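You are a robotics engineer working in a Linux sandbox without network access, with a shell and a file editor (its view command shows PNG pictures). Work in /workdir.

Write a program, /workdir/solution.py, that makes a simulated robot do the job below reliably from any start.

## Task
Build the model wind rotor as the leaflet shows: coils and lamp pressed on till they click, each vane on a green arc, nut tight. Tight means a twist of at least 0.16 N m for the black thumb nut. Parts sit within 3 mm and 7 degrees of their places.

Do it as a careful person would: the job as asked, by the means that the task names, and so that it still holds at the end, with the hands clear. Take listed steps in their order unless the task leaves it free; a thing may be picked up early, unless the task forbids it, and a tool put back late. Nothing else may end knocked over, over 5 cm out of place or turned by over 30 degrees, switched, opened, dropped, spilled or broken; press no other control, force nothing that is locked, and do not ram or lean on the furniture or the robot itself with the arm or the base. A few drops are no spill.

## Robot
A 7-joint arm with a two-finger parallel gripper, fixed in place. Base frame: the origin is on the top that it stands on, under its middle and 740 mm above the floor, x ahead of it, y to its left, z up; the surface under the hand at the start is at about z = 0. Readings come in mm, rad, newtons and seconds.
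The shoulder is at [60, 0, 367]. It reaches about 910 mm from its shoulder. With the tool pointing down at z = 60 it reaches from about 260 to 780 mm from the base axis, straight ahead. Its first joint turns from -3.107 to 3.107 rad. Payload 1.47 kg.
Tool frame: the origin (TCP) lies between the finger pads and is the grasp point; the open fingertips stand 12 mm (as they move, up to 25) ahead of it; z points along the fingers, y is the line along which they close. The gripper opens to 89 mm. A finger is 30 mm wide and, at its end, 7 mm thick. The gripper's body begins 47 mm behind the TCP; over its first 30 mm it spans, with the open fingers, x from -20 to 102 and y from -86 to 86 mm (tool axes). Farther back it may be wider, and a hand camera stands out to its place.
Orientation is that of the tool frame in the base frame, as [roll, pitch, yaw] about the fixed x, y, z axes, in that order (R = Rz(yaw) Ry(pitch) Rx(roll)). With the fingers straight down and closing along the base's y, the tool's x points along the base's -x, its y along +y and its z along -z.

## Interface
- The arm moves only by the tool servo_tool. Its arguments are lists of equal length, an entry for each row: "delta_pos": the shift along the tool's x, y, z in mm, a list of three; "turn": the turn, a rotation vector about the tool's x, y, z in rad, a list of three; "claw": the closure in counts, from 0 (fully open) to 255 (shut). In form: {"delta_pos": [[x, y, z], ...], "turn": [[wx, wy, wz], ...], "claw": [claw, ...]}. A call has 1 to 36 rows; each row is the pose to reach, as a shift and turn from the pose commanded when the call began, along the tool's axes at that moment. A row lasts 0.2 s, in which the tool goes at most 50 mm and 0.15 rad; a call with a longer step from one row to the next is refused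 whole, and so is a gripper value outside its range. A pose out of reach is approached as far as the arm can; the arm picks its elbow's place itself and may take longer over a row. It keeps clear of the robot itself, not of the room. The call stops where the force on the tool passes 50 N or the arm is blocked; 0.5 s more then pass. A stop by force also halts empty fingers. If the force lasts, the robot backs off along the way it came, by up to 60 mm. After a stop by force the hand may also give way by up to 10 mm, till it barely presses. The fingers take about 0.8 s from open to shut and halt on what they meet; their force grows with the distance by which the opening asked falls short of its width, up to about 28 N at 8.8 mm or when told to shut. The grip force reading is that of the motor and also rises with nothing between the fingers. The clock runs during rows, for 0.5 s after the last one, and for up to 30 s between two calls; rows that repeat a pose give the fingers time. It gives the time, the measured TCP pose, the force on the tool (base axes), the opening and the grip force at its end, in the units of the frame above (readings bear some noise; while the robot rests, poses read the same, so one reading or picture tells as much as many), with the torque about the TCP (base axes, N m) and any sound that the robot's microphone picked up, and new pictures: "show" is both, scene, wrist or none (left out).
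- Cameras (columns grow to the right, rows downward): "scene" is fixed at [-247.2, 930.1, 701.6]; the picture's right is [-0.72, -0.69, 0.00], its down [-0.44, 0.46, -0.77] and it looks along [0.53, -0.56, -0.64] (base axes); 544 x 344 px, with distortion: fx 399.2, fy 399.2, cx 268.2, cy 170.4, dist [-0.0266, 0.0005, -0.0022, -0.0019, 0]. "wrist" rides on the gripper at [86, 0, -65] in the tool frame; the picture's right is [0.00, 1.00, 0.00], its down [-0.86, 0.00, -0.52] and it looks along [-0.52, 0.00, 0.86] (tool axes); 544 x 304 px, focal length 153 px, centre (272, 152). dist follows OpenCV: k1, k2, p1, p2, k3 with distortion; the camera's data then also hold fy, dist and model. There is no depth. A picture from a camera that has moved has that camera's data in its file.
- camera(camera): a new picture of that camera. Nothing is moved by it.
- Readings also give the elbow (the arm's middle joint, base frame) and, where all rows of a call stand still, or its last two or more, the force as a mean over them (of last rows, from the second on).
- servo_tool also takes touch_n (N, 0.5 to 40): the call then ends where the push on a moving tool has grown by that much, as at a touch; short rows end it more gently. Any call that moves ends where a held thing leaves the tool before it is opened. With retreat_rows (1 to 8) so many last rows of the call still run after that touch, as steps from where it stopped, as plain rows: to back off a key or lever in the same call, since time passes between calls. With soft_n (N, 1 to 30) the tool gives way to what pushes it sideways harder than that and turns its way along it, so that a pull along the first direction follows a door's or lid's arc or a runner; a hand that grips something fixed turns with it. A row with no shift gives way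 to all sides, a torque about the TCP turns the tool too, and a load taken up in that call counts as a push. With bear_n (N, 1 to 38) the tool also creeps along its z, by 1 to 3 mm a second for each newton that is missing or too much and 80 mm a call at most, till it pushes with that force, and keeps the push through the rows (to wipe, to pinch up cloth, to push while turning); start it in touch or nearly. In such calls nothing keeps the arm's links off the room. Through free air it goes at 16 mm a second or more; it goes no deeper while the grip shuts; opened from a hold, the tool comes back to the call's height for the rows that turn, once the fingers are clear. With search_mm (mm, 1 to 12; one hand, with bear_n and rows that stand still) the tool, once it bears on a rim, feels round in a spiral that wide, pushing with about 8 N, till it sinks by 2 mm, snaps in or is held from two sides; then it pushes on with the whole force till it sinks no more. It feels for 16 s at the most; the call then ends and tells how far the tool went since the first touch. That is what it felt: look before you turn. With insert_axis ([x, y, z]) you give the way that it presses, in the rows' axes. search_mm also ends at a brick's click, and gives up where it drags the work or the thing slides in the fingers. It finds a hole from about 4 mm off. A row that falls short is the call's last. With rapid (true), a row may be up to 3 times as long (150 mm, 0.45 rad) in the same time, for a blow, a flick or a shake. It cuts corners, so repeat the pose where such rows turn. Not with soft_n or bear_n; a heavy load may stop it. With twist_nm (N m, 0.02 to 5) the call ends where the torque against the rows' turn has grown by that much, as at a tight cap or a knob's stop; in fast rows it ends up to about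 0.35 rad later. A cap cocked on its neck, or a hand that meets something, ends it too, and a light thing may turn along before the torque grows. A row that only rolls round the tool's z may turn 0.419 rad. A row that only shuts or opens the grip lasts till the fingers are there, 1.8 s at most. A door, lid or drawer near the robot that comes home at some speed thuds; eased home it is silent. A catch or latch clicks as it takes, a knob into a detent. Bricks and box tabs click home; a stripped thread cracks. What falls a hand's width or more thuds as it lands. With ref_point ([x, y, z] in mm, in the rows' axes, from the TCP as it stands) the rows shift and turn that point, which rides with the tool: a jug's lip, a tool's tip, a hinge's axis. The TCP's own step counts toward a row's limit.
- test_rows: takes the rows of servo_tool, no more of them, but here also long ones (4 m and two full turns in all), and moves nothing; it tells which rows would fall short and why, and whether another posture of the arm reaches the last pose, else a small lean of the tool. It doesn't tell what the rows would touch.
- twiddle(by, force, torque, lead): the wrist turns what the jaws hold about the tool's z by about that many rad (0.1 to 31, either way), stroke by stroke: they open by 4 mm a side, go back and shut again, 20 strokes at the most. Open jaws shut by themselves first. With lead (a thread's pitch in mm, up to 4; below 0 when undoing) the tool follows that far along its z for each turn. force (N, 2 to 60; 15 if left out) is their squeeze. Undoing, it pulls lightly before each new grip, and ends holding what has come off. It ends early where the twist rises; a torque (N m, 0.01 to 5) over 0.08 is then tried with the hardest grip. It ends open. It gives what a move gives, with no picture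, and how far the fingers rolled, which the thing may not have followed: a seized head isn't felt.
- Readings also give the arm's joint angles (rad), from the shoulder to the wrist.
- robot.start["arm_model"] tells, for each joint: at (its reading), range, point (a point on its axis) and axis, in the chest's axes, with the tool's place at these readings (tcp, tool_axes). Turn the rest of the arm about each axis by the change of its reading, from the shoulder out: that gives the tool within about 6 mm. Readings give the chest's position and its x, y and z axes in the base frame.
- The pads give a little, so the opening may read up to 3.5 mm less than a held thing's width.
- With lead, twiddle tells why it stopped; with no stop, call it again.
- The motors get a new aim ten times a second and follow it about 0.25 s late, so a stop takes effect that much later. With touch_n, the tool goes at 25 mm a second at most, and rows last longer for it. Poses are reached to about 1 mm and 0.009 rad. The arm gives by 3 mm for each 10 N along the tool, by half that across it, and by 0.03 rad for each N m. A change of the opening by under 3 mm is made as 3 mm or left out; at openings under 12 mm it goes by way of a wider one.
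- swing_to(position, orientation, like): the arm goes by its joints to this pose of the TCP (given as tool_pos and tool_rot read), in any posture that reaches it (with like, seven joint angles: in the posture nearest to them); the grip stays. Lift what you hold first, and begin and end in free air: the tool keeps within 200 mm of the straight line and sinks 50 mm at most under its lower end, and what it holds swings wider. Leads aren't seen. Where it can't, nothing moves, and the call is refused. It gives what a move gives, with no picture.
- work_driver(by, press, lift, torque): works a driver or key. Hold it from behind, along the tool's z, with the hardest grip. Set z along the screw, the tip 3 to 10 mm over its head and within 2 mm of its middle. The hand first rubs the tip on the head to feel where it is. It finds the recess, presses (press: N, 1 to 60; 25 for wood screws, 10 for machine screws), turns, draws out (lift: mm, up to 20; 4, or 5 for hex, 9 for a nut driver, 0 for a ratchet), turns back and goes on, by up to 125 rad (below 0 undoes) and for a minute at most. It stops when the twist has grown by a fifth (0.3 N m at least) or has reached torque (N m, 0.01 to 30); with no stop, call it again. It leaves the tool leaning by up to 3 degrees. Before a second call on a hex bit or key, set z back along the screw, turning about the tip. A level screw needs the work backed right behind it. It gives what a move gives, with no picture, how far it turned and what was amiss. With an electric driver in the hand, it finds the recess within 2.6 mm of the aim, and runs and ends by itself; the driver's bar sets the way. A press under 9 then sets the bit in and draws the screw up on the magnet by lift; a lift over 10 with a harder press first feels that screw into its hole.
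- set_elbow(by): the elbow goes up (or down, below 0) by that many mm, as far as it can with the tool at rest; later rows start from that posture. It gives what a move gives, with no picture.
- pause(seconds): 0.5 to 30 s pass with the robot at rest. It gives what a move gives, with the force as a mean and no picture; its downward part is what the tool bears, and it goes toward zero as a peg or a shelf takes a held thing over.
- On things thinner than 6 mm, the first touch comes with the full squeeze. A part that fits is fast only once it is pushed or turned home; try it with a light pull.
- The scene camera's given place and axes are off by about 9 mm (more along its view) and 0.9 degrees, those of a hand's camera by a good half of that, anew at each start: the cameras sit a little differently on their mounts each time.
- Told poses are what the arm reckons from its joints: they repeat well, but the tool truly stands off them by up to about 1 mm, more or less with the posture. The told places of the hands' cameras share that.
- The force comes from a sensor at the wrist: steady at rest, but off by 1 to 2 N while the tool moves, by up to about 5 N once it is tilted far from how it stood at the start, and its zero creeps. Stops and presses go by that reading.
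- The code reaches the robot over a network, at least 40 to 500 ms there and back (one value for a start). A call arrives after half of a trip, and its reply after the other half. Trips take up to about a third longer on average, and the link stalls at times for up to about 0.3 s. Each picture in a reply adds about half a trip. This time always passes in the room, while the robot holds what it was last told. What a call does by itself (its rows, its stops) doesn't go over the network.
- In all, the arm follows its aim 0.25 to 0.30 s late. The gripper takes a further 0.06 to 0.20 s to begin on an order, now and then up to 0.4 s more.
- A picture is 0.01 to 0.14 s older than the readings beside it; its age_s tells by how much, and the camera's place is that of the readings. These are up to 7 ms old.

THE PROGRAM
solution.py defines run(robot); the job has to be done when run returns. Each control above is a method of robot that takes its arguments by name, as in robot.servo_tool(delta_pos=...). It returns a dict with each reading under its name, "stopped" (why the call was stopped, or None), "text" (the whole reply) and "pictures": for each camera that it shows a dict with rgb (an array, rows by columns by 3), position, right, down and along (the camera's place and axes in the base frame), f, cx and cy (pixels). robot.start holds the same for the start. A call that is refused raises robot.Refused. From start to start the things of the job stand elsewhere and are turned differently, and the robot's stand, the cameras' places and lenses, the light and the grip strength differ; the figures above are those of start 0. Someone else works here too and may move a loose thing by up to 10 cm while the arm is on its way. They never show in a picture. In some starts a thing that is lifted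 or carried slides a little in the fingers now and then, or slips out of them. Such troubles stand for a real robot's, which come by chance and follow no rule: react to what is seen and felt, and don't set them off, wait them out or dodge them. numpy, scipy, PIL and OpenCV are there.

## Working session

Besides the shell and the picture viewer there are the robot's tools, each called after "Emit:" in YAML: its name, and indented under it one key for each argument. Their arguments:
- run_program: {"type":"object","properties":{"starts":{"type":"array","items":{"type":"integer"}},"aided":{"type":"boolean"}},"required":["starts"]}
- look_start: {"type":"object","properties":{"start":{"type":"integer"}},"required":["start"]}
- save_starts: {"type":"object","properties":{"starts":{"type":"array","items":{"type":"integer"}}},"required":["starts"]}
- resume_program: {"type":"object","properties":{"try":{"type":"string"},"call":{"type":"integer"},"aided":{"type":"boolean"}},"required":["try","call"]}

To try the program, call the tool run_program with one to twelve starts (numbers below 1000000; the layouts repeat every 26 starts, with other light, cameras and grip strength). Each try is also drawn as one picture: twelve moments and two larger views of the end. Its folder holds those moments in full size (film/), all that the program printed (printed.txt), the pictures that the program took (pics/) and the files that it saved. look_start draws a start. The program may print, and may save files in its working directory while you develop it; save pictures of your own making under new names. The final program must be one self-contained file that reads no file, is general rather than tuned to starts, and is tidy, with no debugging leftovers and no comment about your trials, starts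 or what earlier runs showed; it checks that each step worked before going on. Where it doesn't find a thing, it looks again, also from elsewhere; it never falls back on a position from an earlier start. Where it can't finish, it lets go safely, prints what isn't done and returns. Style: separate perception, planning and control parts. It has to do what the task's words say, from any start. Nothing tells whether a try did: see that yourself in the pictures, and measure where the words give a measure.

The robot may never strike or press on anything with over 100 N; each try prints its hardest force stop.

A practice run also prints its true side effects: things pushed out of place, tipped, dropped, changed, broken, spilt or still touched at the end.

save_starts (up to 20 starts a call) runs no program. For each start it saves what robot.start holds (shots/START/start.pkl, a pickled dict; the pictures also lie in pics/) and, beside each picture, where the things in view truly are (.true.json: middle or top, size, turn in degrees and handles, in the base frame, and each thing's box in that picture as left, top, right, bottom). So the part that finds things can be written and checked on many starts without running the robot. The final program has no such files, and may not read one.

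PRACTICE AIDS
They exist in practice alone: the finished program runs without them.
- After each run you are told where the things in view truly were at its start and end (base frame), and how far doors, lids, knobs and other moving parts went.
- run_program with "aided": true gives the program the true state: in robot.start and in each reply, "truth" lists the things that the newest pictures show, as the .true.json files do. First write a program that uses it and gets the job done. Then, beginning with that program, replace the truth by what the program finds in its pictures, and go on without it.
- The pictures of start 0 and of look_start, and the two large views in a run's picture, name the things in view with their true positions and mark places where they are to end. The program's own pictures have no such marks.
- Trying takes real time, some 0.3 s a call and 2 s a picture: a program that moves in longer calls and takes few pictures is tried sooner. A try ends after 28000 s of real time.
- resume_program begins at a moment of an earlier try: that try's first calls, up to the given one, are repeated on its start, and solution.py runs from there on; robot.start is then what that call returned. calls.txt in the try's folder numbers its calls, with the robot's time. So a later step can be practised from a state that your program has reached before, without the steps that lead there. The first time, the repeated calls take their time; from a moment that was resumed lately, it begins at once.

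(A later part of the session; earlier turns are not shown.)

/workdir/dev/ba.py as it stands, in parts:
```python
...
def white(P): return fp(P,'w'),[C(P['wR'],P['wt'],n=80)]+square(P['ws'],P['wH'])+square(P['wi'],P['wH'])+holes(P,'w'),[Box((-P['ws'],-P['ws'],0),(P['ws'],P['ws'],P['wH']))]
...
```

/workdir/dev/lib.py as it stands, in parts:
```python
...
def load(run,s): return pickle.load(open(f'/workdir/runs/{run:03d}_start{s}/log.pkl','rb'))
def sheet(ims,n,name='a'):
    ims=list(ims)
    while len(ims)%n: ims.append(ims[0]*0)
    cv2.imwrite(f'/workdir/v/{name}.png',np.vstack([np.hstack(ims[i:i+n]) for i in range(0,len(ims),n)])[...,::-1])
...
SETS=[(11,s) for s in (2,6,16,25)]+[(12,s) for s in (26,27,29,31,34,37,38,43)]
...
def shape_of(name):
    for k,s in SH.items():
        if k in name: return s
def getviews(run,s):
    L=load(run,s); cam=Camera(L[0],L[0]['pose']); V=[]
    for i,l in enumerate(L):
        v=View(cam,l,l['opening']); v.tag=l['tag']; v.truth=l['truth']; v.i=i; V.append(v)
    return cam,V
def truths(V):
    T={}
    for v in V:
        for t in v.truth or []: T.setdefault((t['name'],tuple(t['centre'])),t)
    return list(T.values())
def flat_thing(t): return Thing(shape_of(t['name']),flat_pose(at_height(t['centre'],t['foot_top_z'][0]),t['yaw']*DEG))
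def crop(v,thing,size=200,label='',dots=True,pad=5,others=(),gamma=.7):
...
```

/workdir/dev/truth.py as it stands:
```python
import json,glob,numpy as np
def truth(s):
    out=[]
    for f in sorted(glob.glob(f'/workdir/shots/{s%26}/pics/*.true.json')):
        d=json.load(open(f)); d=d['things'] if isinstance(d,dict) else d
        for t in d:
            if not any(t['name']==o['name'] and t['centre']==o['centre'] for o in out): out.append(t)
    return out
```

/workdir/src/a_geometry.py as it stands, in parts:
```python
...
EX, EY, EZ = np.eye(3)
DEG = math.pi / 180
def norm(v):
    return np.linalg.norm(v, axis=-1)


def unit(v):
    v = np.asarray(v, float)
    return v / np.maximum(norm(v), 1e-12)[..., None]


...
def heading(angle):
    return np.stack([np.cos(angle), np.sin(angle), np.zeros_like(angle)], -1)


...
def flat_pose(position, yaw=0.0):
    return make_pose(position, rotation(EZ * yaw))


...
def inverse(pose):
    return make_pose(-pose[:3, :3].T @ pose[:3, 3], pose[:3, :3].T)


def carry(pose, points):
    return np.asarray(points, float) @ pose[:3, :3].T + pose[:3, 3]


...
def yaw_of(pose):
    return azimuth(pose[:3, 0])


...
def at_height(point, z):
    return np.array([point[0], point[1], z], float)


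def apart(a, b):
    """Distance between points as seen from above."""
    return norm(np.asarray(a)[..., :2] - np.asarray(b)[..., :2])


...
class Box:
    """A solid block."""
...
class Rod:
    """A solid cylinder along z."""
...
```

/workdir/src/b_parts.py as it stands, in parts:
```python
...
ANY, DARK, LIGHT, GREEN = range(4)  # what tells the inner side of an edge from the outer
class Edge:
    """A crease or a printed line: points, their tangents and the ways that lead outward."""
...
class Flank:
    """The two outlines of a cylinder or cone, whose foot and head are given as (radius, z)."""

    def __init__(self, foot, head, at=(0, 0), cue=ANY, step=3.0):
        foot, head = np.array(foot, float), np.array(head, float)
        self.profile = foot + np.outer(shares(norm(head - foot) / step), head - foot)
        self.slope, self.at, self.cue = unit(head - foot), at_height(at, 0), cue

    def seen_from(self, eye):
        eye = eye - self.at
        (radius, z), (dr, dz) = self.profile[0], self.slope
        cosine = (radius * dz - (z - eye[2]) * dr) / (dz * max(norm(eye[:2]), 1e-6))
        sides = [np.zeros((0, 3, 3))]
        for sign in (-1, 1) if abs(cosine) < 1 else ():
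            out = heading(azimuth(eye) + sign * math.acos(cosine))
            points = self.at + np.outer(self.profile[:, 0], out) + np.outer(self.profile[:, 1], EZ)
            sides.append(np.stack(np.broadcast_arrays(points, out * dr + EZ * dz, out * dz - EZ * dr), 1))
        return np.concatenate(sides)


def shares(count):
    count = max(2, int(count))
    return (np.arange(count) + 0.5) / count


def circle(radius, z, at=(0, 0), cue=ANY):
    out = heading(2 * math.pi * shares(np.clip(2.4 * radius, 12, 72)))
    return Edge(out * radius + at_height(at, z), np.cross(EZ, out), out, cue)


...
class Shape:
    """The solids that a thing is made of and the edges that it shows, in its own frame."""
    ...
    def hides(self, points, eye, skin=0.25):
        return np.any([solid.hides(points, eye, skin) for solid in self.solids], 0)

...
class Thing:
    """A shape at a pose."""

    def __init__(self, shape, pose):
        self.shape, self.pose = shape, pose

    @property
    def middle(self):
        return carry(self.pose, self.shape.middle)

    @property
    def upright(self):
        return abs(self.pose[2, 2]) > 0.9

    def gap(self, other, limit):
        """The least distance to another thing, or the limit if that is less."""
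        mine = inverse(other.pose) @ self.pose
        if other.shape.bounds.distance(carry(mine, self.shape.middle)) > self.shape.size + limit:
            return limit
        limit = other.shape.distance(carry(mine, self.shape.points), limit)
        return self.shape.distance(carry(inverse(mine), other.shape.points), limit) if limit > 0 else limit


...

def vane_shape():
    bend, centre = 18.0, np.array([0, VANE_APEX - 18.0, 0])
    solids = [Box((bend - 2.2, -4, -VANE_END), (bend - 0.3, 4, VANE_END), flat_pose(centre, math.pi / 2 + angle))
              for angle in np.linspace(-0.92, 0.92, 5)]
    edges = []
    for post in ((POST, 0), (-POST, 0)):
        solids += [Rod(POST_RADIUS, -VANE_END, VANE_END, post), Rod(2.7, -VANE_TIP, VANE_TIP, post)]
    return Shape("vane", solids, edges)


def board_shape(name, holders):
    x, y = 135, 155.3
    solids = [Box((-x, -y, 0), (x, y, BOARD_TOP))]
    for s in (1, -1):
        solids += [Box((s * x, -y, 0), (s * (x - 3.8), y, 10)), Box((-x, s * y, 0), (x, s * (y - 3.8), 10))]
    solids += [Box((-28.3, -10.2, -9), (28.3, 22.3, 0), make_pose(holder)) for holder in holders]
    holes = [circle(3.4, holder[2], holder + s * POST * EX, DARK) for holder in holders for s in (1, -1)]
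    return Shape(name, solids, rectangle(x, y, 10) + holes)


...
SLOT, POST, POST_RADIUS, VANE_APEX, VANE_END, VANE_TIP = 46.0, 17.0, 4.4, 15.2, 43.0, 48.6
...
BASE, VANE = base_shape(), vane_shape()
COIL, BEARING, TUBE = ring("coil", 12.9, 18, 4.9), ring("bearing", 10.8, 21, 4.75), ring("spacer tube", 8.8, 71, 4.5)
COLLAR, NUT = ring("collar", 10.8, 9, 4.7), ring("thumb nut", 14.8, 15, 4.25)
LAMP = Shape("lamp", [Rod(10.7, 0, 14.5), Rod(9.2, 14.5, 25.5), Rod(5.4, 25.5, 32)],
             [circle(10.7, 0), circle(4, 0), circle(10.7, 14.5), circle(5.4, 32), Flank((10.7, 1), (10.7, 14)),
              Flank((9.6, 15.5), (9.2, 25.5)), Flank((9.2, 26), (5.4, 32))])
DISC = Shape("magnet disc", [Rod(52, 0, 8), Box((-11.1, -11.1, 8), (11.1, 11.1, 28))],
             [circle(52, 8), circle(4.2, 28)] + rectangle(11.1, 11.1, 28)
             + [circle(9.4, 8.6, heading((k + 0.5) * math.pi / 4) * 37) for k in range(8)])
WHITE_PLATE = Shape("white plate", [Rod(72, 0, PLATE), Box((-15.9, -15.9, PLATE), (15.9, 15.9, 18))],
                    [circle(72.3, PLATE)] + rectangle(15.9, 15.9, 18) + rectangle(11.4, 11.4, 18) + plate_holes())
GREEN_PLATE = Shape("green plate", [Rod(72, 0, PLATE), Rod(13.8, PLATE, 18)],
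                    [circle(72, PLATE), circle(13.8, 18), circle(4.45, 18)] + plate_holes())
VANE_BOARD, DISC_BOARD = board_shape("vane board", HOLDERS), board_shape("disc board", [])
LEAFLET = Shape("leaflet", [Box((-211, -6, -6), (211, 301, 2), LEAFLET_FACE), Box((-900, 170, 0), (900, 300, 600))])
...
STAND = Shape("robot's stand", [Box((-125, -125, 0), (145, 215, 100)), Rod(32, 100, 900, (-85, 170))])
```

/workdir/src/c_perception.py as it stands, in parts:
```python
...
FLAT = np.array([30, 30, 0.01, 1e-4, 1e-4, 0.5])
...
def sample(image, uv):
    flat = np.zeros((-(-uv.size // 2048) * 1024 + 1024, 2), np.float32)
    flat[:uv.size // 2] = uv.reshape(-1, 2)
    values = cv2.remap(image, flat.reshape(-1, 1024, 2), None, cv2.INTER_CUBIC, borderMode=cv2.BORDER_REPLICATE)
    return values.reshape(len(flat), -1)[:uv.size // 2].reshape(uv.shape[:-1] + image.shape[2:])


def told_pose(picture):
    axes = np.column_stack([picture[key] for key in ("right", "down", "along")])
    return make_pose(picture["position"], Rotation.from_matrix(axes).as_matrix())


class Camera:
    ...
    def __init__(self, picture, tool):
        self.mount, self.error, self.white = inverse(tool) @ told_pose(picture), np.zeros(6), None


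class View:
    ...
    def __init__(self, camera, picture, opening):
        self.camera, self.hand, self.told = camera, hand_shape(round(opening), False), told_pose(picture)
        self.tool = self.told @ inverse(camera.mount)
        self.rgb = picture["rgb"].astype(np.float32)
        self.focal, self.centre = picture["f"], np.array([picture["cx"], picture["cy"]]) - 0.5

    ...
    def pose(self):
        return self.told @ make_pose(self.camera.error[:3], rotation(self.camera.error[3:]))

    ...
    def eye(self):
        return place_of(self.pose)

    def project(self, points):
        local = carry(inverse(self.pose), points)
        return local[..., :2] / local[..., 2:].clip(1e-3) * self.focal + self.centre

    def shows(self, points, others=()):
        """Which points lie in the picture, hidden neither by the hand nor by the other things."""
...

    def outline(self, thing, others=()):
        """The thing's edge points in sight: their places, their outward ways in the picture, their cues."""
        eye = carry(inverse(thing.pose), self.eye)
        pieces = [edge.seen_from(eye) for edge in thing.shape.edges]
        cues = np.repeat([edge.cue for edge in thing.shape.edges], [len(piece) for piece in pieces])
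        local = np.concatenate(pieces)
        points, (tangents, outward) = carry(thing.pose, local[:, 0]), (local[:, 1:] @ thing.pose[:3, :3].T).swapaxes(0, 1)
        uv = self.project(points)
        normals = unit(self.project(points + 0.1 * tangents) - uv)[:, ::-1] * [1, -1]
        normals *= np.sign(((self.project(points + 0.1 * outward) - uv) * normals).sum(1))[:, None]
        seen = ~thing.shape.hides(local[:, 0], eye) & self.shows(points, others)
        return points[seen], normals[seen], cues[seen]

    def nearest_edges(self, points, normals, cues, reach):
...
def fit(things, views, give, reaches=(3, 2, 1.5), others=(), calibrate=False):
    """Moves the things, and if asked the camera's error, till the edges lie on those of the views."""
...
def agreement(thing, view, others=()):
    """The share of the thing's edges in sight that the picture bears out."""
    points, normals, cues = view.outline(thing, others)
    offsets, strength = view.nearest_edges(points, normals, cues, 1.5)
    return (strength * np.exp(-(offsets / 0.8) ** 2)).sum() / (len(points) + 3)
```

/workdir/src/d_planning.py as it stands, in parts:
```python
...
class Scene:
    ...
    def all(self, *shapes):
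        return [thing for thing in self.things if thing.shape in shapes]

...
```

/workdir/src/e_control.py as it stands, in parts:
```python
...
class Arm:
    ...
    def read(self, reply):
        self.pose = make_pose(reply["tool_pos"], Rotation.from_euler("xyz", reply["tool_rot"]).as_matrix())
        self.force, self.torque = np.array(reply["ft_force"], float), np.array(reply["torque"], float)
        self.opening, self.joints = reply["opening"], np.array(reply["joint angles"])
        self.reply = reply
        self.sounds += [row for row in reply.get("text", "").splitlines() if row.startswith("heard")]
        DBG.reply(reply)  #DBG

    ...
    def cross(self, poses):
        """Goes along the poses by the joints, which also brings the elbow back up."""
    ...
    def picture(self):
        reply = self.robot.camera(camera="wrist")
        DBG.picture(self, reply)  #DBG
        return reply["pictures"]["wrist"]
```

View /workdir/v/a.png

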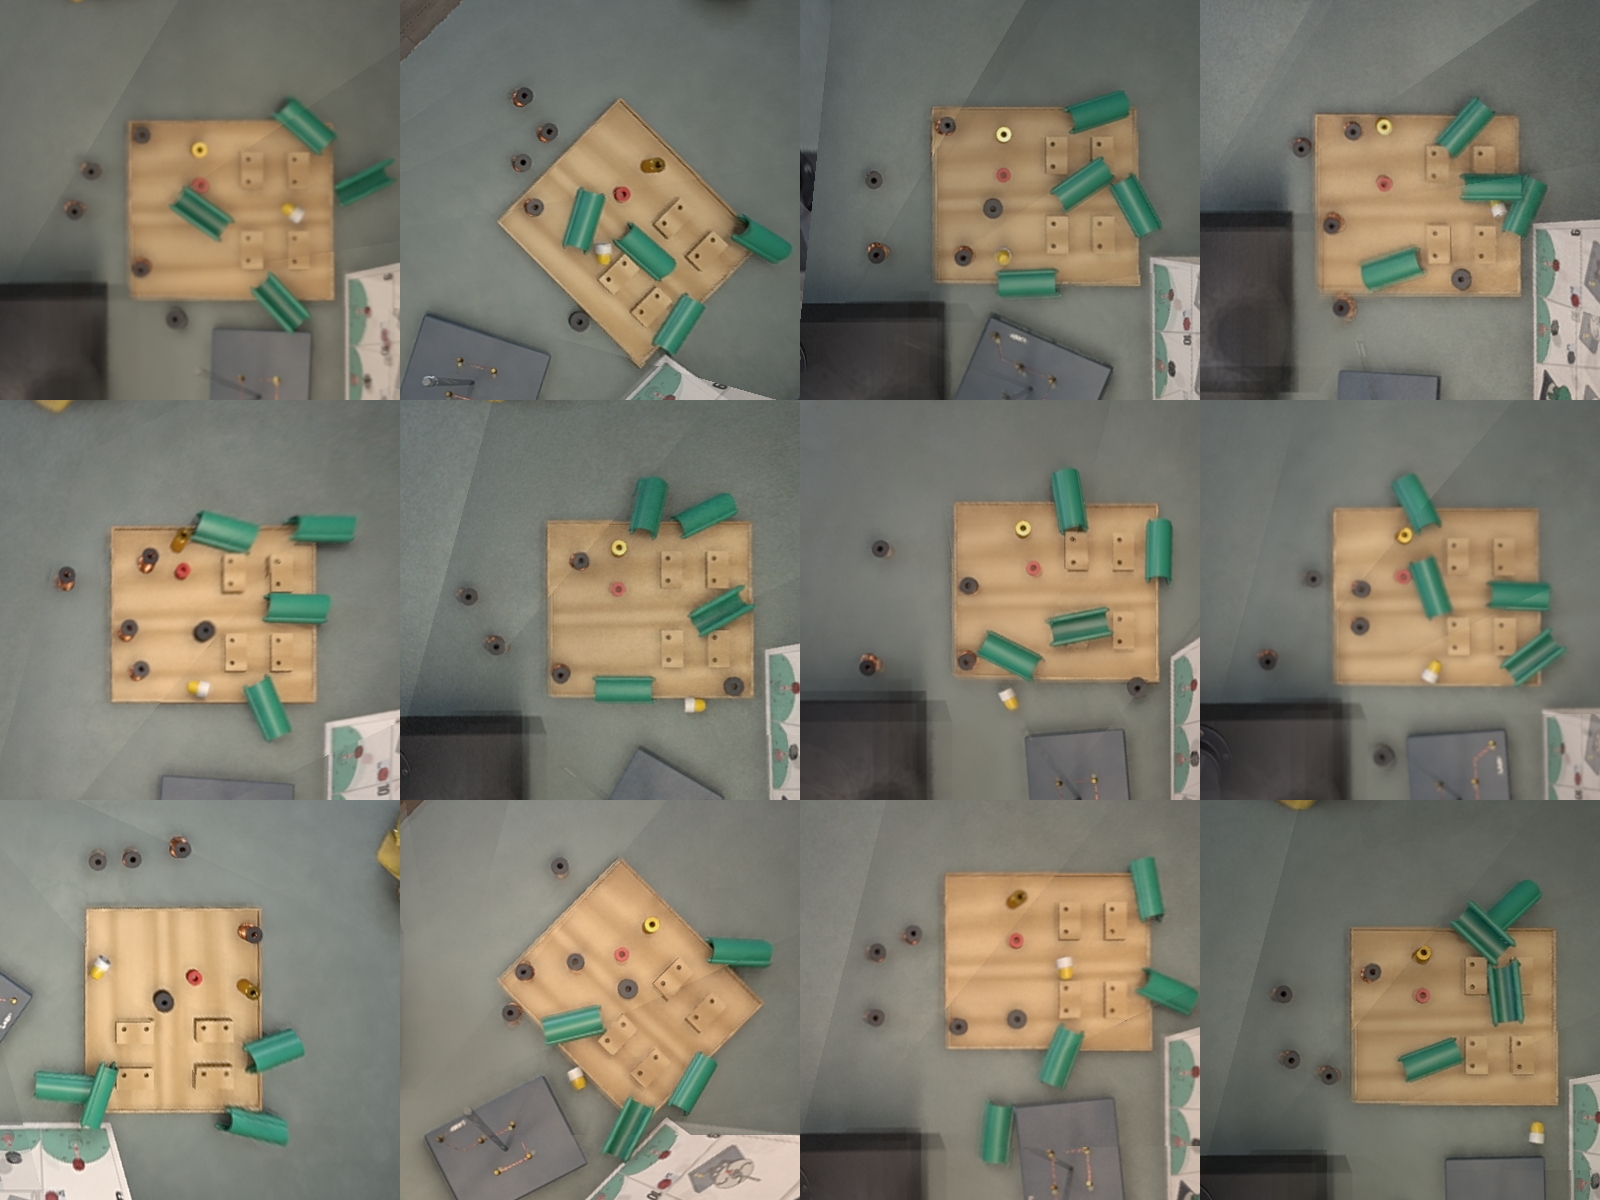

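```bash
cd /workdir
cat > dev/t3.py <<'E'
exec(open('/workdir/dev/lib.py').read())
cal=pickle.load(open('/workdir/dev/cal.pkl','rb')); S={}; ims=[]
for run,s in SETS:
    cam,V=getviews(run,s); cam.error=cal[s]; T=truths(V)
    th=[flat_thing(t) for t in T if shape_of(t['name']) not in (None,VANE,LAMP,VANE_BOARD)]
    def col(X,tags=None,lim=.62):
        o=[]
        for v in V:
            if tags and v.tag not in tags: continue
            if -unit(X.mean(0)-v.eye)[2]>lim and v.shows(X).all(): o.append(np.median(sample(v.rgb,v.project(X)),0))
        return np.array(o).reshape(-1,3)
    rg=lambda t,r,z:carry(t.pose,circle(r,z).rows[:,0])
    w=[t for t in th if t.shape is WHITE_PLATE][0]; white=np.median(col(rg(w,50,6),['sweep']),0); print(s,white.round(),end=' ')
    def add(n,X):
        c=np.log((col(X)+4)/(white+4)); S.setdefault(n,[]).extend(np.c_[np.log(np.exp(c).mean(1)),c[:,0]-c[:,1],c[:,2]-c[:,1],c[:,0]+c[:,2]-2*c[:,1]])
    for t in th:
        vs=sorted(V,key=lambda v:norm(v.eye-t.middle)+1000*(not v.shows(t.middle[None])[0]))[:3]; fit([t],vs,FLAT)
        r,z={BASE:(55,22),WHITE_PLATE:(50,6),GREEN_PLATE:(50,6),DISC:(22,8)}.get(t.shape,(t.shape.radius/2+2.4,t.shape.height))
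        add(t.shape.name,rg(t,r,z))
        if t.shape in(COIL,NUT,COLLAR): add('wood' if t.pose[2,3]>3 else 'table',rg(t,28,t.pose[2,3]))
        if t.shape in (TUBE,BEARING,BASE,NUT): ims.append((t.shape.name,crop(vs[0],t,130,'%.2f'%agreement(t,vs[0]),dots=False)))
print()
for n,a in S.items(): print('%-12s'%n,len(a),*[k+str(np.percentile(np.array(a)[:,i],[2,15,50,85,98])) for i,k in enumerate('labm')])
rows=[[i for n,i in ims if n==k][:12] for k in('spacer tube','bearing','base','thumb nut')]
sheet([i for r in rows for i in r+[r[0]*0]*(12-len(r))],12)
E
time python3 dev/t3.py
```

```text
2 [202. 183. 160.] 6 [187. 176. 160.] 16 [196. 184. 168.] 25 [213. 197. 181.] 26 [207. 188. 171.] 27 [205. 192. 173.] 29 [211. 192. 172.] 31 [194. 179. 163.] 34 [213. 199. 180.] 37 [234. 206. 180.] 38 [226. 197. 172.] 43 [178. 165. 144.] 
base         78 l[-0.98 -0.85 -0.74 -0.64 -0.58] a[-0.13 -0.11 -0.08 -0.06 -0.05] b[0.09 0.1  0.11 0.14 0.16] m[0.01 0.03 0.04 0.04 0.06]
bearing      99 l[-1.81 -1.39 -0.84 -0.14  0.19] a[-0.08  0.08  0.24  0.27  0.34] b[-1.42 -1.18 -0.99 -0.56 -0.15] m[-1.07 -0.92 -0.77 -0.45 -0.2 ]
magnet disc  78 l[-1.77 -1.57 -1.45 -1.18 -0.89] a[-0.04 -0.02  0.    0.01  0.02] b[0.01 0.03 0.06 0.09 0.13] m[0.02 0.03 0.06 0.08 0.09]
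white plate  87 l[-0.22 -0.13 -0.02  0.05  0.14] a[-0.01 -0.01  0.    0.01  0.01] b[-0.01 -0.01  0.    0.01  0.01] m[-0.02 -0.01  0.    0.01  0.02]
green plate  106 l[-1.01 -0.9  -0.77 -0.64 -0.53] a[-1.08 -0.93 -0.7  -0.51 -0.44] b[-0.19 -0.17 -0.15 -0.11 -0.1 ] m[-1.27 -1.11 -0.83 -0.63 -0.55]
spacer tube  42 l[-2.   -1.73 -0.62  0.17  0.38] a[-0.09 -0.06 -0.01  0.02  0.09] b[-0.04  0.01  0.04  0.09  0.12] m[-0.03 -0.    0.02  0.08  0.13]
collar       133 l[-1.04 -0.87 -0.73 -0.59 -0.45] a[0.53 0.64 0.88 1.06 1.18] b[-0.17 -0.08  0.02  0.09  0.19] m[0.47 0.61 0.9  1.13 1.24]
wood         338 l[-0.85 -0.64 -0.43 -0.31 -0.22] a[0.01 0.14 0.16 0.18 0.19] b[-0.31 -0.29 -0.25 -0.18 -0.08] m[-0.15 -0.13 -0.09 -0.04  0.04]
coil         395 l[-1.79 -1.51 -1.23 -0.98 -0.8 ] a[-0.13 -0.06 -0.    0.05  0.18] b[-0.12  0.02  0.06  0.15  0.23] m[0.   0.04 0.07 0.1  0.14]
table        197 l[-1.09 -0.88 -0.7  -0.57 -0.47] a[-0.15 -0.13 -0.12 -0.09 -0.05] b[-0.1   0.    0.04  0.06  0.1 ] m[-0.16 -0.1  -0.08 -0.06 -0.02]
thumb nut    35 l[-1.62 -1.39 -1.2  -1.05 -0.96] a[-0.05 -0.02 -0.    0.02  0.09] b[-0.08  0.01  0.04  0.07  0.13] m[-0.02  0.02  0.04  0.08  0.09]
real	0m5.015s
user	0m4.758s
sys	0m0.288s
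```

View /workdir/v/a.png

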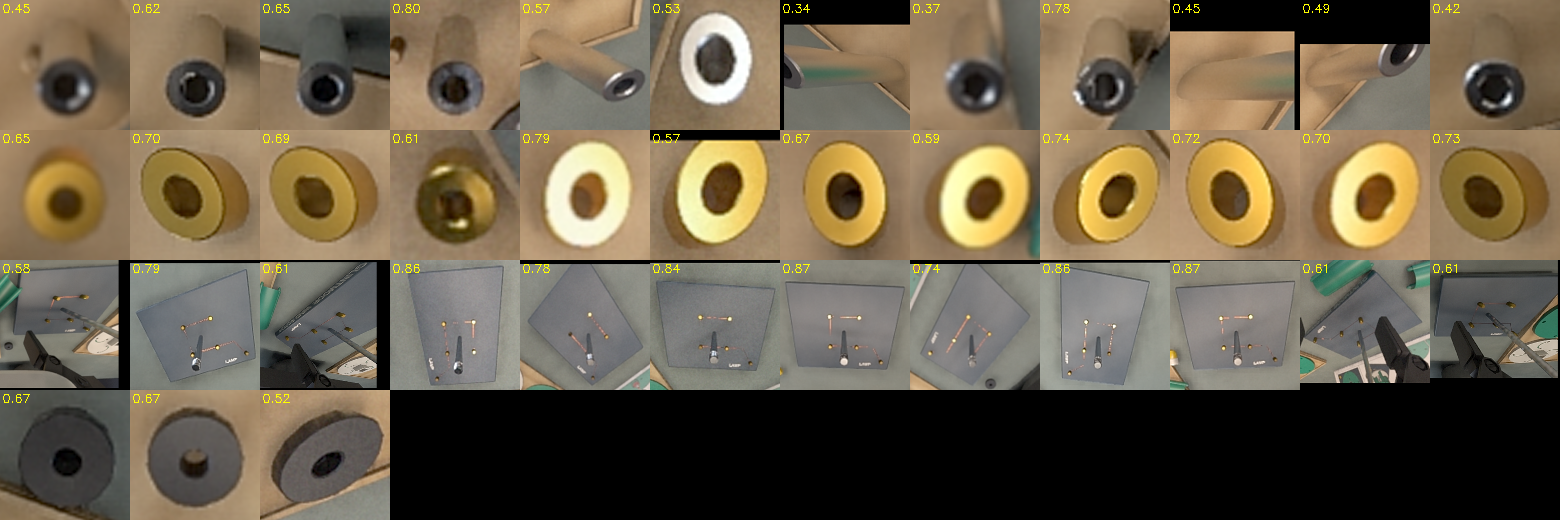

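```bash
cd /workdir && python3 - <<'E'
s=open('/workdir/src/b_parts.py').read()
i=s.index('def vane_shape'); j=s.index('def board_shape')
s=s[:i]+'''def vane_shape():
    """Two posts with a pin at each end, and a bent wall between them that bulges toward y."""
    bend, centre = 18.0, np.array([0, VANE_APEX - 18.0, 0])
    solids = [Box((bend - 2.2, -4, -VANE_END), (bend - 0.3, 4, VANE_END), flat_pose(centre, math.pi / 2 + angle))
              for angle in np.linspace(-0.92, 0.92, 5)]
    edges = [Flank((bend, 2 - VANE_END), (bend, VANE_END - 2), centre, GREEN, facing=0.35)]
    wall, around = heading(math.pi / 2 + np.linspace(-1.1, 1.1, 14)), heading(2 * math.pi * shares(10))
    for end, radius in itertools.product((EZ, -EZ), (bend, bend - 2)):
        edges.append(Edge(centre + wall * radius + end * VANE_END, np.cross(EZ, wall), end, GREEN))
    for post in (POST * EX, -POST * EX):
        solids += [Rod(POST_RADIUS, -VANE_END, VANE_END, post), Rod(2.5, -VANE_TIP, VANE_TIP, post)]
        edges.append(Flank((POST_RADIUS, 2 - VANE_END), (POST_RADIUS, VANE_END - 2), post, GREEN))
        for s in (1, -1):
            edges.append(Edge(post + around * POST_RADIUS + s * EZ * VANE_END, np.cross(EZ, around), s * EZ, GREEN))
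            edges.append(Flank((2.7, s * (VANE_END + 2.2) - 2), (2.7, s * (VANE_END + 2.2) + 2), post, GREEN))
    return Shape("vane", solids, edges)


'''+s[j:]
s=s.replace('''at=(0, 0), cue=ANY, step=3.0):
        foot, head = np.array(foot, float), np.array(head, float)
        self.profile = foot + np.outer(shares(norm(head - foot) / step), head - foot)
        self.slope, self.at, self.cue = unit(head - foot), at_height(at, 0), cue''','''at=(0, 0), cue=ANY, facing=-2.0):
        foot, head = np.array(foot, float), np.array(head, float)
        self.profile = foot + np.outer(shares(norm(head - foot) / 3), head - foot)
        self.slope, self.at, self.cue, self.facing = unit(head - foot), at_height(at, 0), cue, facing''')
s=s.replace('''            sides.append(np.stack(np.broadcast_arrays(points, out * dr''','''            if out[1] > self.facing:
                sides.append(np.stack(np.broadcast_arrays(points, out * dr''')
s=s.replace('''"""The two outlines of a cylinder or cone, whose foot and head are given as (radius, z)."""''','''"""The outlines of a cone with foot and head at (radius, z), where its normal's y exceeds facing."""''')
open('/workdir/src/b_parts.py','w').write(s)
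s=open('/workdir/src/c_perception.py').read()
s=s.replace('''        return points[seen], normals[seen], cues[seen]
''','''        if GREEN in cues:
            rays = unit(local[:, 0] - eye)
            beside = unit(np.cross(rays, local[:, 1]))
            beside *= np.sign((beside * local[:, 2]).sum(1))[:, None]
            seen &= ~thing.shape.hides(eye + 3 * (local[:, 0] + 0.7 * beside - eye), eye, 0)
        return points[seen], normals[seen], cues[seen]
''')
s=s.replace('''    def outline(self''','''    @property
    def tones(self):
        if self.toned is None or self.toned[0] is not self.camera.white:
            self.toned = self.camera.white, tones_of(self.rgb, self.camera.white)
        return self.toned[1]

    def outline(self''')
s=s.replace('''        self.rgb = picture["rgb"].astype(np.float32)''','''        self.rgb, self.toned = picture["rgb"].astype(np.float32), None''')
s=s.replace('''        self.mount, self.error, self.white = inverse(tool) @ told_pose(picture), np.zeros(6), None''','''        self.mount, self.error = inverse(tool) @ told_pose(picture), np.zeros(6)
        self.white = np.full(3, 200.0)''')
s=s.replace('''def told_pose''','''TONES = "green", "red", "yellow", "wood", "white", "slate", "dark", "spot"


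def ramp(values, zero, one):
    return ((values - zero) / (one - zero)).clip(0, 1)


def tones_of(rgb, white):
    """For each pixel, how well it fits each of the TONES."""
    logs = np.log((cv2.GaussianBlur(rgb, (0, 0), 0.6) + 4) / (white + 4)).astype(np.float32)
    light, red, blue = np.log(np.exp(logs).mean(-1)), logs[..., 0] - logs[..., 1], logs[..., 2] - logs[..., 1]
    purple, warm = red + blue, red - blue
    usual = cv2.medianBlur((200 + 60 * light).clip(0, 255).astype(np.uint8), 31)
    lighter = light - (usual.astype(np.float32) - 200) / 60
    grey = ramp(purple, -0.07, -0.01) * ramp(purple, 0.35, 0.2) * ramp(abs(warm), 0.4, 0.25)
    return np.dstack([ramp(red, -0.25, -0.45) * ramp(purple, -0.2, -0.35),
                      ramp(purple, 0.25, 0.5) * ramp(red, 0.3, 0.5),
                      ramp(blue, -0.33, -0.55) * ramp(purple, -0.17, -0.35),
                      ramp(warm, 0.1, 0.28) * ramp(warm, 0.8, 0.6) * ramp(abs(purple + 0.08), 0.25, 0.15) * ramp(light, -1.4, -1),
                      ramp(light, -0.6, -0.35) * ramp(abs(warm), 0.25, 0.12) * ramp(abs(purple), 0.14, 0.05),
                      grey * ramp(warm, -0.05, -0.13) * ramp(light, -1.5, -1.1) * ramp(light, -0.2, -0.45),
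                      grey * ramp(light, -0.6, -0.95),
                      ramp(abs(lighter), 0.08, 0.3)])


def told_pose''')
open('/workdir/src/c_perception.py','w').write(s)
E
cat > src/c_search.py <<'E'


# ======================================================================================
# Perception: finding things in a chart of the table
# ======================================================================================

def band(inner, outer, x0=0.0):
    return lambda x, y: (np.hypot(x - x0, y) >= inner) & (np.hypot(x - x0, y) < outer)


def patch(half_x, y0, y1):
    return lambda x, y: (abs(x) < half_x) & (y > y0) & (y < y1)


def border(half_x, half_y, inner, outer):
    return lambda x, y: abs(np.maximum(abs(x) - half_x, abs(y) - half_y) - (inner + outer) / 2) < (outer - inner) / 2


class Pattern:
    """How a thing looks from above at height z: regions that have a tone and regions that lack one."""

    def __init__(self, z, size, period, has, lacks):
        self.z, self.size, self.has, self.lacks = z, size, has, lacks
        self.cell = 2 if size < 35 else 4 if size < 100 else 8
        self.yaws = np.arange(0, period, min(0.4, 1.5 * self.cell / size)) if period else [0.0]

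    def kernel(self, region, yaw):
        count = math.ceil(self.size / self.cell) * 2 + 1
        x, y = np.meshgrid(*[(shares(3 * count) - 0.5) * count * self.cell] * 2)
        inside = region(x * math.cos(yaw) + y * math.sin(yaw), y * math.cos(yaw) - x * math.sin(yaw))
        return (inside.reshape(count, 3, count, 3).sum((1, 3)) / inside.sum()).astype(np.float32)


class Chart:
    """The tones of the table from above, merged from several views, in cells of 2 mm."""

    def __init__(self, views, low, high, screens=()):
        self.views, self.screens, self.layers = views, screens, {}
        self.low = np.array(low[:2], float)
        self.counts = np.ceil((np.array(high[:2]) - self.low) / 8).astype(int) * 4

    def grid(self, z, cell):
        x, y = (self.low[k] + (np.arange(self.counts[k] * 2 // cell) + 0.5) * cell for k in (0, 1))
        return np.stack(np.broadcast_arrays(x[None], y[:, None], z), -1)

    def layer(self, z):
        if z not in self.layers:
            coarse, fine = self.grid(z, 8), self.grid(z, 2)
            total, weights = np.zeros(fine.shape[:2] + (len(TONES),), np.float32), np.full(fine.shape[:2], 1e-9)
            for view in self.views:
                steep = unit(view.eye - coarse)[..., 2]
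                seen = steep > 0.4
                seen[seen] = view.shows(coarse[seen], self.screens)
                weight = cv2.resize(ndimage.binary_erosion(seen, border_value=1) * steep ** 6, None, fx=4, fy=4)
                used = weight > 0
                uv = view.project(fine[used])
                total[used] += np.hstack([sample(half, uv) for half in np.dsplit(view.tones, 2)]) * weight[used, None]
                weights += weight
            self.layers[z] = (total / weights[..., None]).clip(0, 1).astype(np.float32)
        return self.layers[z]

    def find(self, pattern, count, known=()):
        """The likeliest places of the pattern outside the known things, as (score, flat pose)."""
        grid, maps, found = self.grid(0, pattern.cell), {}, []
        free = np.ones(grid.shape[:2], np.uint8)
        for thing in known:
            corners = (carry(thing.pose, thing.shape.points)[:, :2] - self.low) / pattern.cell
            cv2.fillConvexPoly(free, cv2.convexHull(corners.astype(np.int32)), 0)
        for tone, _ in pattern.has + pattern.lacks:
            layer = self.layer(pattern.z)[..., TONES.index(tone)]
            maps[tone] = cv2.resize(layer, free.shape[::-1], interpolation=cv2.INTER_AREA) * free
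        kernels = [[(tone, pattern.kernel(region, yaw)) for tone, region in pattern.has + pattern.lacks]
                   for yaw in pattern.yaws]
        for _ in range(count):
            means = np.array([[cv2.filter2D(maps[tone], -1, kernel, borderType=cv2.BORDER_CONSTANT)
                               for tone, kernel in row] for row in kernels])
            scores = means[:, :len(pattern.has)].prod(1) * (1 - means[:, len(pattern.has):]).prod(1) * free
            k, row, column = np.unravel_index(scores.argmax(), scores.shape)
            found.append((scores.max(), flat_pose(grid[row, column], pattern.yaws[k])))
            local = carry(inverse(found[-1][1]), grid)
            free[norm(local) < min(18, pattern.size)] = 0
            for tone, region in pattern.has:
                maps[tone][ndimage.binary_dilation(region(local[..., 0], local[..., 1]), iterations=2)] *= 0.3
        return [(score, pose) for score, pose in found if score > 0.04]


def round_pattern(z, tone, inner, outer, extra=()):
    return Pattern(z, outer * 1.2 + 7, 0, [(tone, band(inner, outer - 1)), *extra], [(tone, band(outer + 3, outer * 1.2 + 7))])


BOARD_PATTERN = Pattern(12, 235, math.pi, [("wood", border(135, 155, -18, -2))], [("wood", border(135, 155, 2, 18))])
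LEAFLET_PATTERN = Pattern(12, 260, 2 * math.pi, [("white", patch(200, 0, 150)), ("white", patch(211, 0, 30))],
                          [("white", patch(250, -30, -4)), ("white", lambda x, y: patch(250, -30, 20)(x, y) & (abs(x) > 215))])
BASE_PATTERN = Pattern(21, 150, math.pi, [("slate", border(100, 75, -75, -2))], [("slate", border(100, 75, 3, 18))] * 2)
DARK_RING = round_pattern(21, "dark", 0, 13.5, [("spot", band(0, 12))])
YELLOW_RING = round_pattern(21, "yellow", 0, 11)
LYING_LAMP = Pattern(21, 26, 2 * math.pi, [("yellow", band(0, 8, 7)), ("white", band(0, 8, -9))],
                     [("yellow", band(20, 26)), ("white", band(20, 26))])
LYING_VANE = Pattern(21, 62, math.pi, [("green", patch(42, -19, 19))] * 2, [("green", border(43, 21, 4, 12))])
PATTERNS = {GREEN_PLATE: round_pattern(12, "green", 0, 72), WHITE_PLATE: round_pattern(12, "white", 20, 72),
            DISC: round_pattern(12, "dark", 0, 52), COLLAR: round_pattern(12, "red", 4, 11),
            TUBE: round_pattern(75, "spot", 0, 9), COIL: DARK_RING, NUT: DARK_RING, BEARING: YELLOW_RING,
            LAMP: YELLOW_RING, BASE: BASE_PATTERN}
E
cat > dev/t4.py <<'E'
exec(open('/workdir/dev/lib.py').read())
from truth import truth
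cal=pickle.load(open('/workdir/dev/cal.pkl','rb'))
for run,s in SETS:
    cam,V=getviews(run,s); cam.error=cal[s]; T=truth(s)+[t for t in truths(V) if 'vane' not in t['name'] and 'lamp' not in t['name']]; t0=time.time()
    sw=[v for v in V if v.tag in('sweep','start')]; w=flat_thing([t for t in T if 'white' in t['name']][0]); X=carry(w.pose,circle(50,6).rows[:,0])
    cam.white=np.median(np.concatenate([sample(v.rgb,v.project(X[v.shows(X)])) for v in sw if apart(v.eye,w.middle)<300]),0)
    stand=Thing(STAND,np.eye(4)); ch=Chart(sw,(-350,-750),(950,850),[stand])
    lf=ch.find(LEAFLET_PATTERN,1,[w])[0]; leaf=Thing(Shape('l',LEAFLET.solids[:1]),lf[1]); t1=time.time()
    ch=Chart(sw,(-350,-750),(950,850),[stand,Thing(LEAFLET,lf[1])]); known=[]
    o='%d leaf %.2f %s %.0f |'%(s,lf[0],lf[1][:2,3],yaw_of(lf[1])/DEG)
    o+=' brd'+''.join(' %.2f'%a for a,p in ch.find(BOARD_PATTERN,3))
    for n,p,c,shs in (('g',PATTERNS[GREEN_PLATE],1,[GREEN_PLATE]),('w',PATTERNS[WHITE_PLATE],1,[WHITE_PLATE]),('B',BASE_PATTERN,1,[BASE]),('d',PATTERNS[DISC],1,[DISC]),('v',LYING_VANE,4,[VANE]),('l',LYING_LAMP,1,[LAMP]),('y',YELLOW_RING,2,[LAMP,BEARING]),('r',PATTERNS[COLLAR],1,[COLLAR]),('k',DARK_RING,5,[COIL,NUT]),('t',PATTERNS[TUBE],2,[TUBE])):
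        tt=[t for t in T if shape_of(t['name']) in shs]; o+=' |'+n
        for a,P in ch.find(p,c+1,known):
            d=min([apart(P[:3,3],t['centre']) for t in tt]+[99]); o+=' %.0f'%(100*a)+(':%.0f'%d if d<25 else 'x')
        if n in 'gwBd': known.append(flat_thing(tt[0]))
    print(o,'%.0f %.0fs'%(t1-t0,time.time()-t1))
E
export OMP_NUM_THREADS=1; time python3 dev/t4.py
```

```text
2 leaf 0.58 [950.  38.] 90 | brd 0.74 0.72 0.39 |g 86:2 28x |w 98:2 47x |B 85:1 21:23 |d 57:1 54x |v 94:4 78:5 77:9 71:3 44x |l 83:3 |y 95:2 88:9 61x |r 83:1 12x |k 82:1 81x 70:2 68:1 65:2 35x |t 84x 82x 78x 2 15s
6 leaf 0.57 [ 950. -314.] 90 | brd 0.73 0.46 0.34 |g 80:3 26x |w 83:2 58x |B 77:4 26x |d 72:1 53x |v 90:4 53x 9x 9x 6x |l 83:1 5x |y 83:9 58x 57x |r 96:2 23x |k 92:6 78:2 77:2 74:1 66x 61:1 |t 82x 82x 79x 2 14s
16 leaf 0.44 [950.  14.] 90 | brd 0.75 0.64 0.36 |g 83:1 39x |w 94:1 43x |B 79:5 20:20 |d 63:2 48x |v 94:4 92:6 87:4 78:3 28x |l 9x |y 89:4 54x 53x |r 89:0 21x |k 96:0 85:2 80:2 79:2 68:1 40x |t 90x 85x 80x 2 15s
25 leaf 0.55 [950. -26.] 90 | brd 0.76 0.68 0.34 |g 76:1 40x |w 95:1 47x |B 79:5 21:21 |d 68:2 50x |v 89:3 75:7 73:2 55:4 40x |l 25:4 |y 62:3 60x 57x |r 84:0 26x |k 86:1 76:1 70:2 69:1 60:2 39x |t 76x 71x 71x 2 14s
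26 leaf 0.55 [950.  62.] 90 | brd 0.70 0.66 0.35 |g 81:1 28x |w 96:1 51x |B 77:3 21x |d 67:1 54x |v 94:5 91:3 90:9 90:4 54x |l 83:2 12x |y 89:9 75:5 78:15 |r 94:1 36x |k 87x 74:3 60:1 54:1 52:3 45x |t 87x 81x 83x 2 13s
27 leaf 0.50 [950. 182.] 93 | brd 0.70 0.68 0.38 |g 79:2 39x |w 93:3 48x |B 79:1 20x |d 57:1 54x |v 85:3 85:2 83:3 79:5 49x |l 80:3 |y 79:2 77:6 57x |r 87:0 24x |k 87x 74:0 70:1 66:3 63:2 47x |t 84x 80x 79x 2 14s
29 leaf 0.53 [950.  62.] 90 | brd 0.74 0.71 0.37 |g 81:0 25x |w 95:2 48x |B 84:1 26x |d 65:2 51x |v 93:7 87:4 85:2 53x 49:5 |l 74:2 |y 73:7 68:4 50x |r 88:1 26x |k 84:2 82:2 81x 68:2 50:5 49x |t 84x 80x 75x 2 14s
31 leaf 0.57 [ 942. -458.] 90 | brd 0.73 0.71 0.36 |g 82:2 39x |w 96:2 43x |B 78:4 21:23 |d 55:2 52x |v 89:3 89:7 81:4 81:4 34x |l 85:1 |y 92:2 89:8 58x |r 87:0 15x |k 80:3 70:6 68:2 64:1 56:1 35x |t 81x 77x 75x 2 14s
34 leaf 0.62 [ 366. -746.] 0 | brd 0.71 0.57 0.40 |g 79:2 28x |w 94:0 34x |B 78:3 21:23 |d 66:1 44x |v 81:8 75:6 13:22 |l 79:2 7x |y 83:8 76:4 77:14 |r 94:0 15x |k 91x 79:1 77:2 73:1 69:3 41x |t 77x 77x 76x 2 14s
37 leaf 0.57 [ 950. -506.] 87 | brd 0.77 0.68 0.39 |g 84:2 31x |w 92:3 46x |B 82:4 25x |d 60:1 49x |v 86:3 84:3 83:6 48x 46:17 |l 84:1 5x |y 91:2 79:7 55x |r 89:1 29x |k 79x 79:1 75:1 74:2 70:1 53x |t 90x 86x 78x 2 14s
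38 leaf 0.54 [950. 182.] 90 | brd 0.76 0.68 0.38 |g 78:3 25x |w 94:1 48x |B 79:4 21x |d 62:3 53x |v 89:3 88:7 87:4 76:1 46x |l 87:3 |y 89:2 87:7 69x |r 84:2 39x |k 89x 77:1 77:1 75:2 72:3 44x |t 84x 82x 77x 2 14s
43 leaf 0.49 [950.  70.] 90 | brd 0.78 0.66 0.36 |g 79:2 45x |w 94:1 48x |B 82:3 21:21 |d 61:1 54x |v 84:1 77:3 63:2 81:7 46x |l 83:0 |y 85:0 76:8 56x |r 90:2 51x |k 79:1 76x 69:3 67:3 66:1 47x |t 80x 76:1 75x 2 13s
real	3m10.745s
user	2m54.147s
sys	0m17.918s
```

```bash
cd /workdir && python3 - <<'E'
s=open('/workdir/src/c_perception.py').read()
s=s.replace('"dark", "spot"','"dark", "spot", "ground"').replace('''                      ramp(abs(lighter), 0.08, 0.3)])''','''                      ramp(abs(lighter), 0.08, 0.3),
                      ramp(purple, 0.01, -0.04) * ramp(purple, -0.35, -0.2) * ramp(light, -1.7, -1.3)])''')
open('/workdir/src/c_perception.py','w').write(s)
s=open('/workdir/src/c_search.py').read()
s=s.replace("for half in np.dsplit(view.tones, 2)","for some in np.dsplit(view.tones, 3)").replace("sample(half, uv)","sample(some, uv)")
open('/workdir/src/c_search.py','w').write(s)
exec(open('/workdir/dev/lib.py').read())
cal=pickle.load(open('/workdir/dev/cal.pkl','rb')); ims=[]
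for run,s in (SETS[0],SETS[2],SETS[8]):
    cam,V=getviews(run,s); cam.error=cal[s]; T=truths(V)
    sw=[v for v in V if v.tag in('sweep','start')]; w=flat_thing([t for t in T if 'white' in t['name']][0]); X=carry(w.pose,circle(50,6).rows[:,0])
    cam.white=np.median(np.concatenate([sample(v.rgb,v.project(X[v.shows(X)])) for v in sw if apart(v.eye,w.middle)<300]),0)
    ch=Chart(sw,(-250,-600),(850,400),[Thing(STAND,np.eye(4))])
    f=lambda z,n:(ch.layer(z)[::-1][...,[TONES.index(k) for k in n.split()]]*255).astype('u1')
    ims+=[f(12,'white ground wood'),f(21,'dark green slate'),f(75,'spot dark white')]
sheet(ims,3)
E
```

```text
(no output)
```

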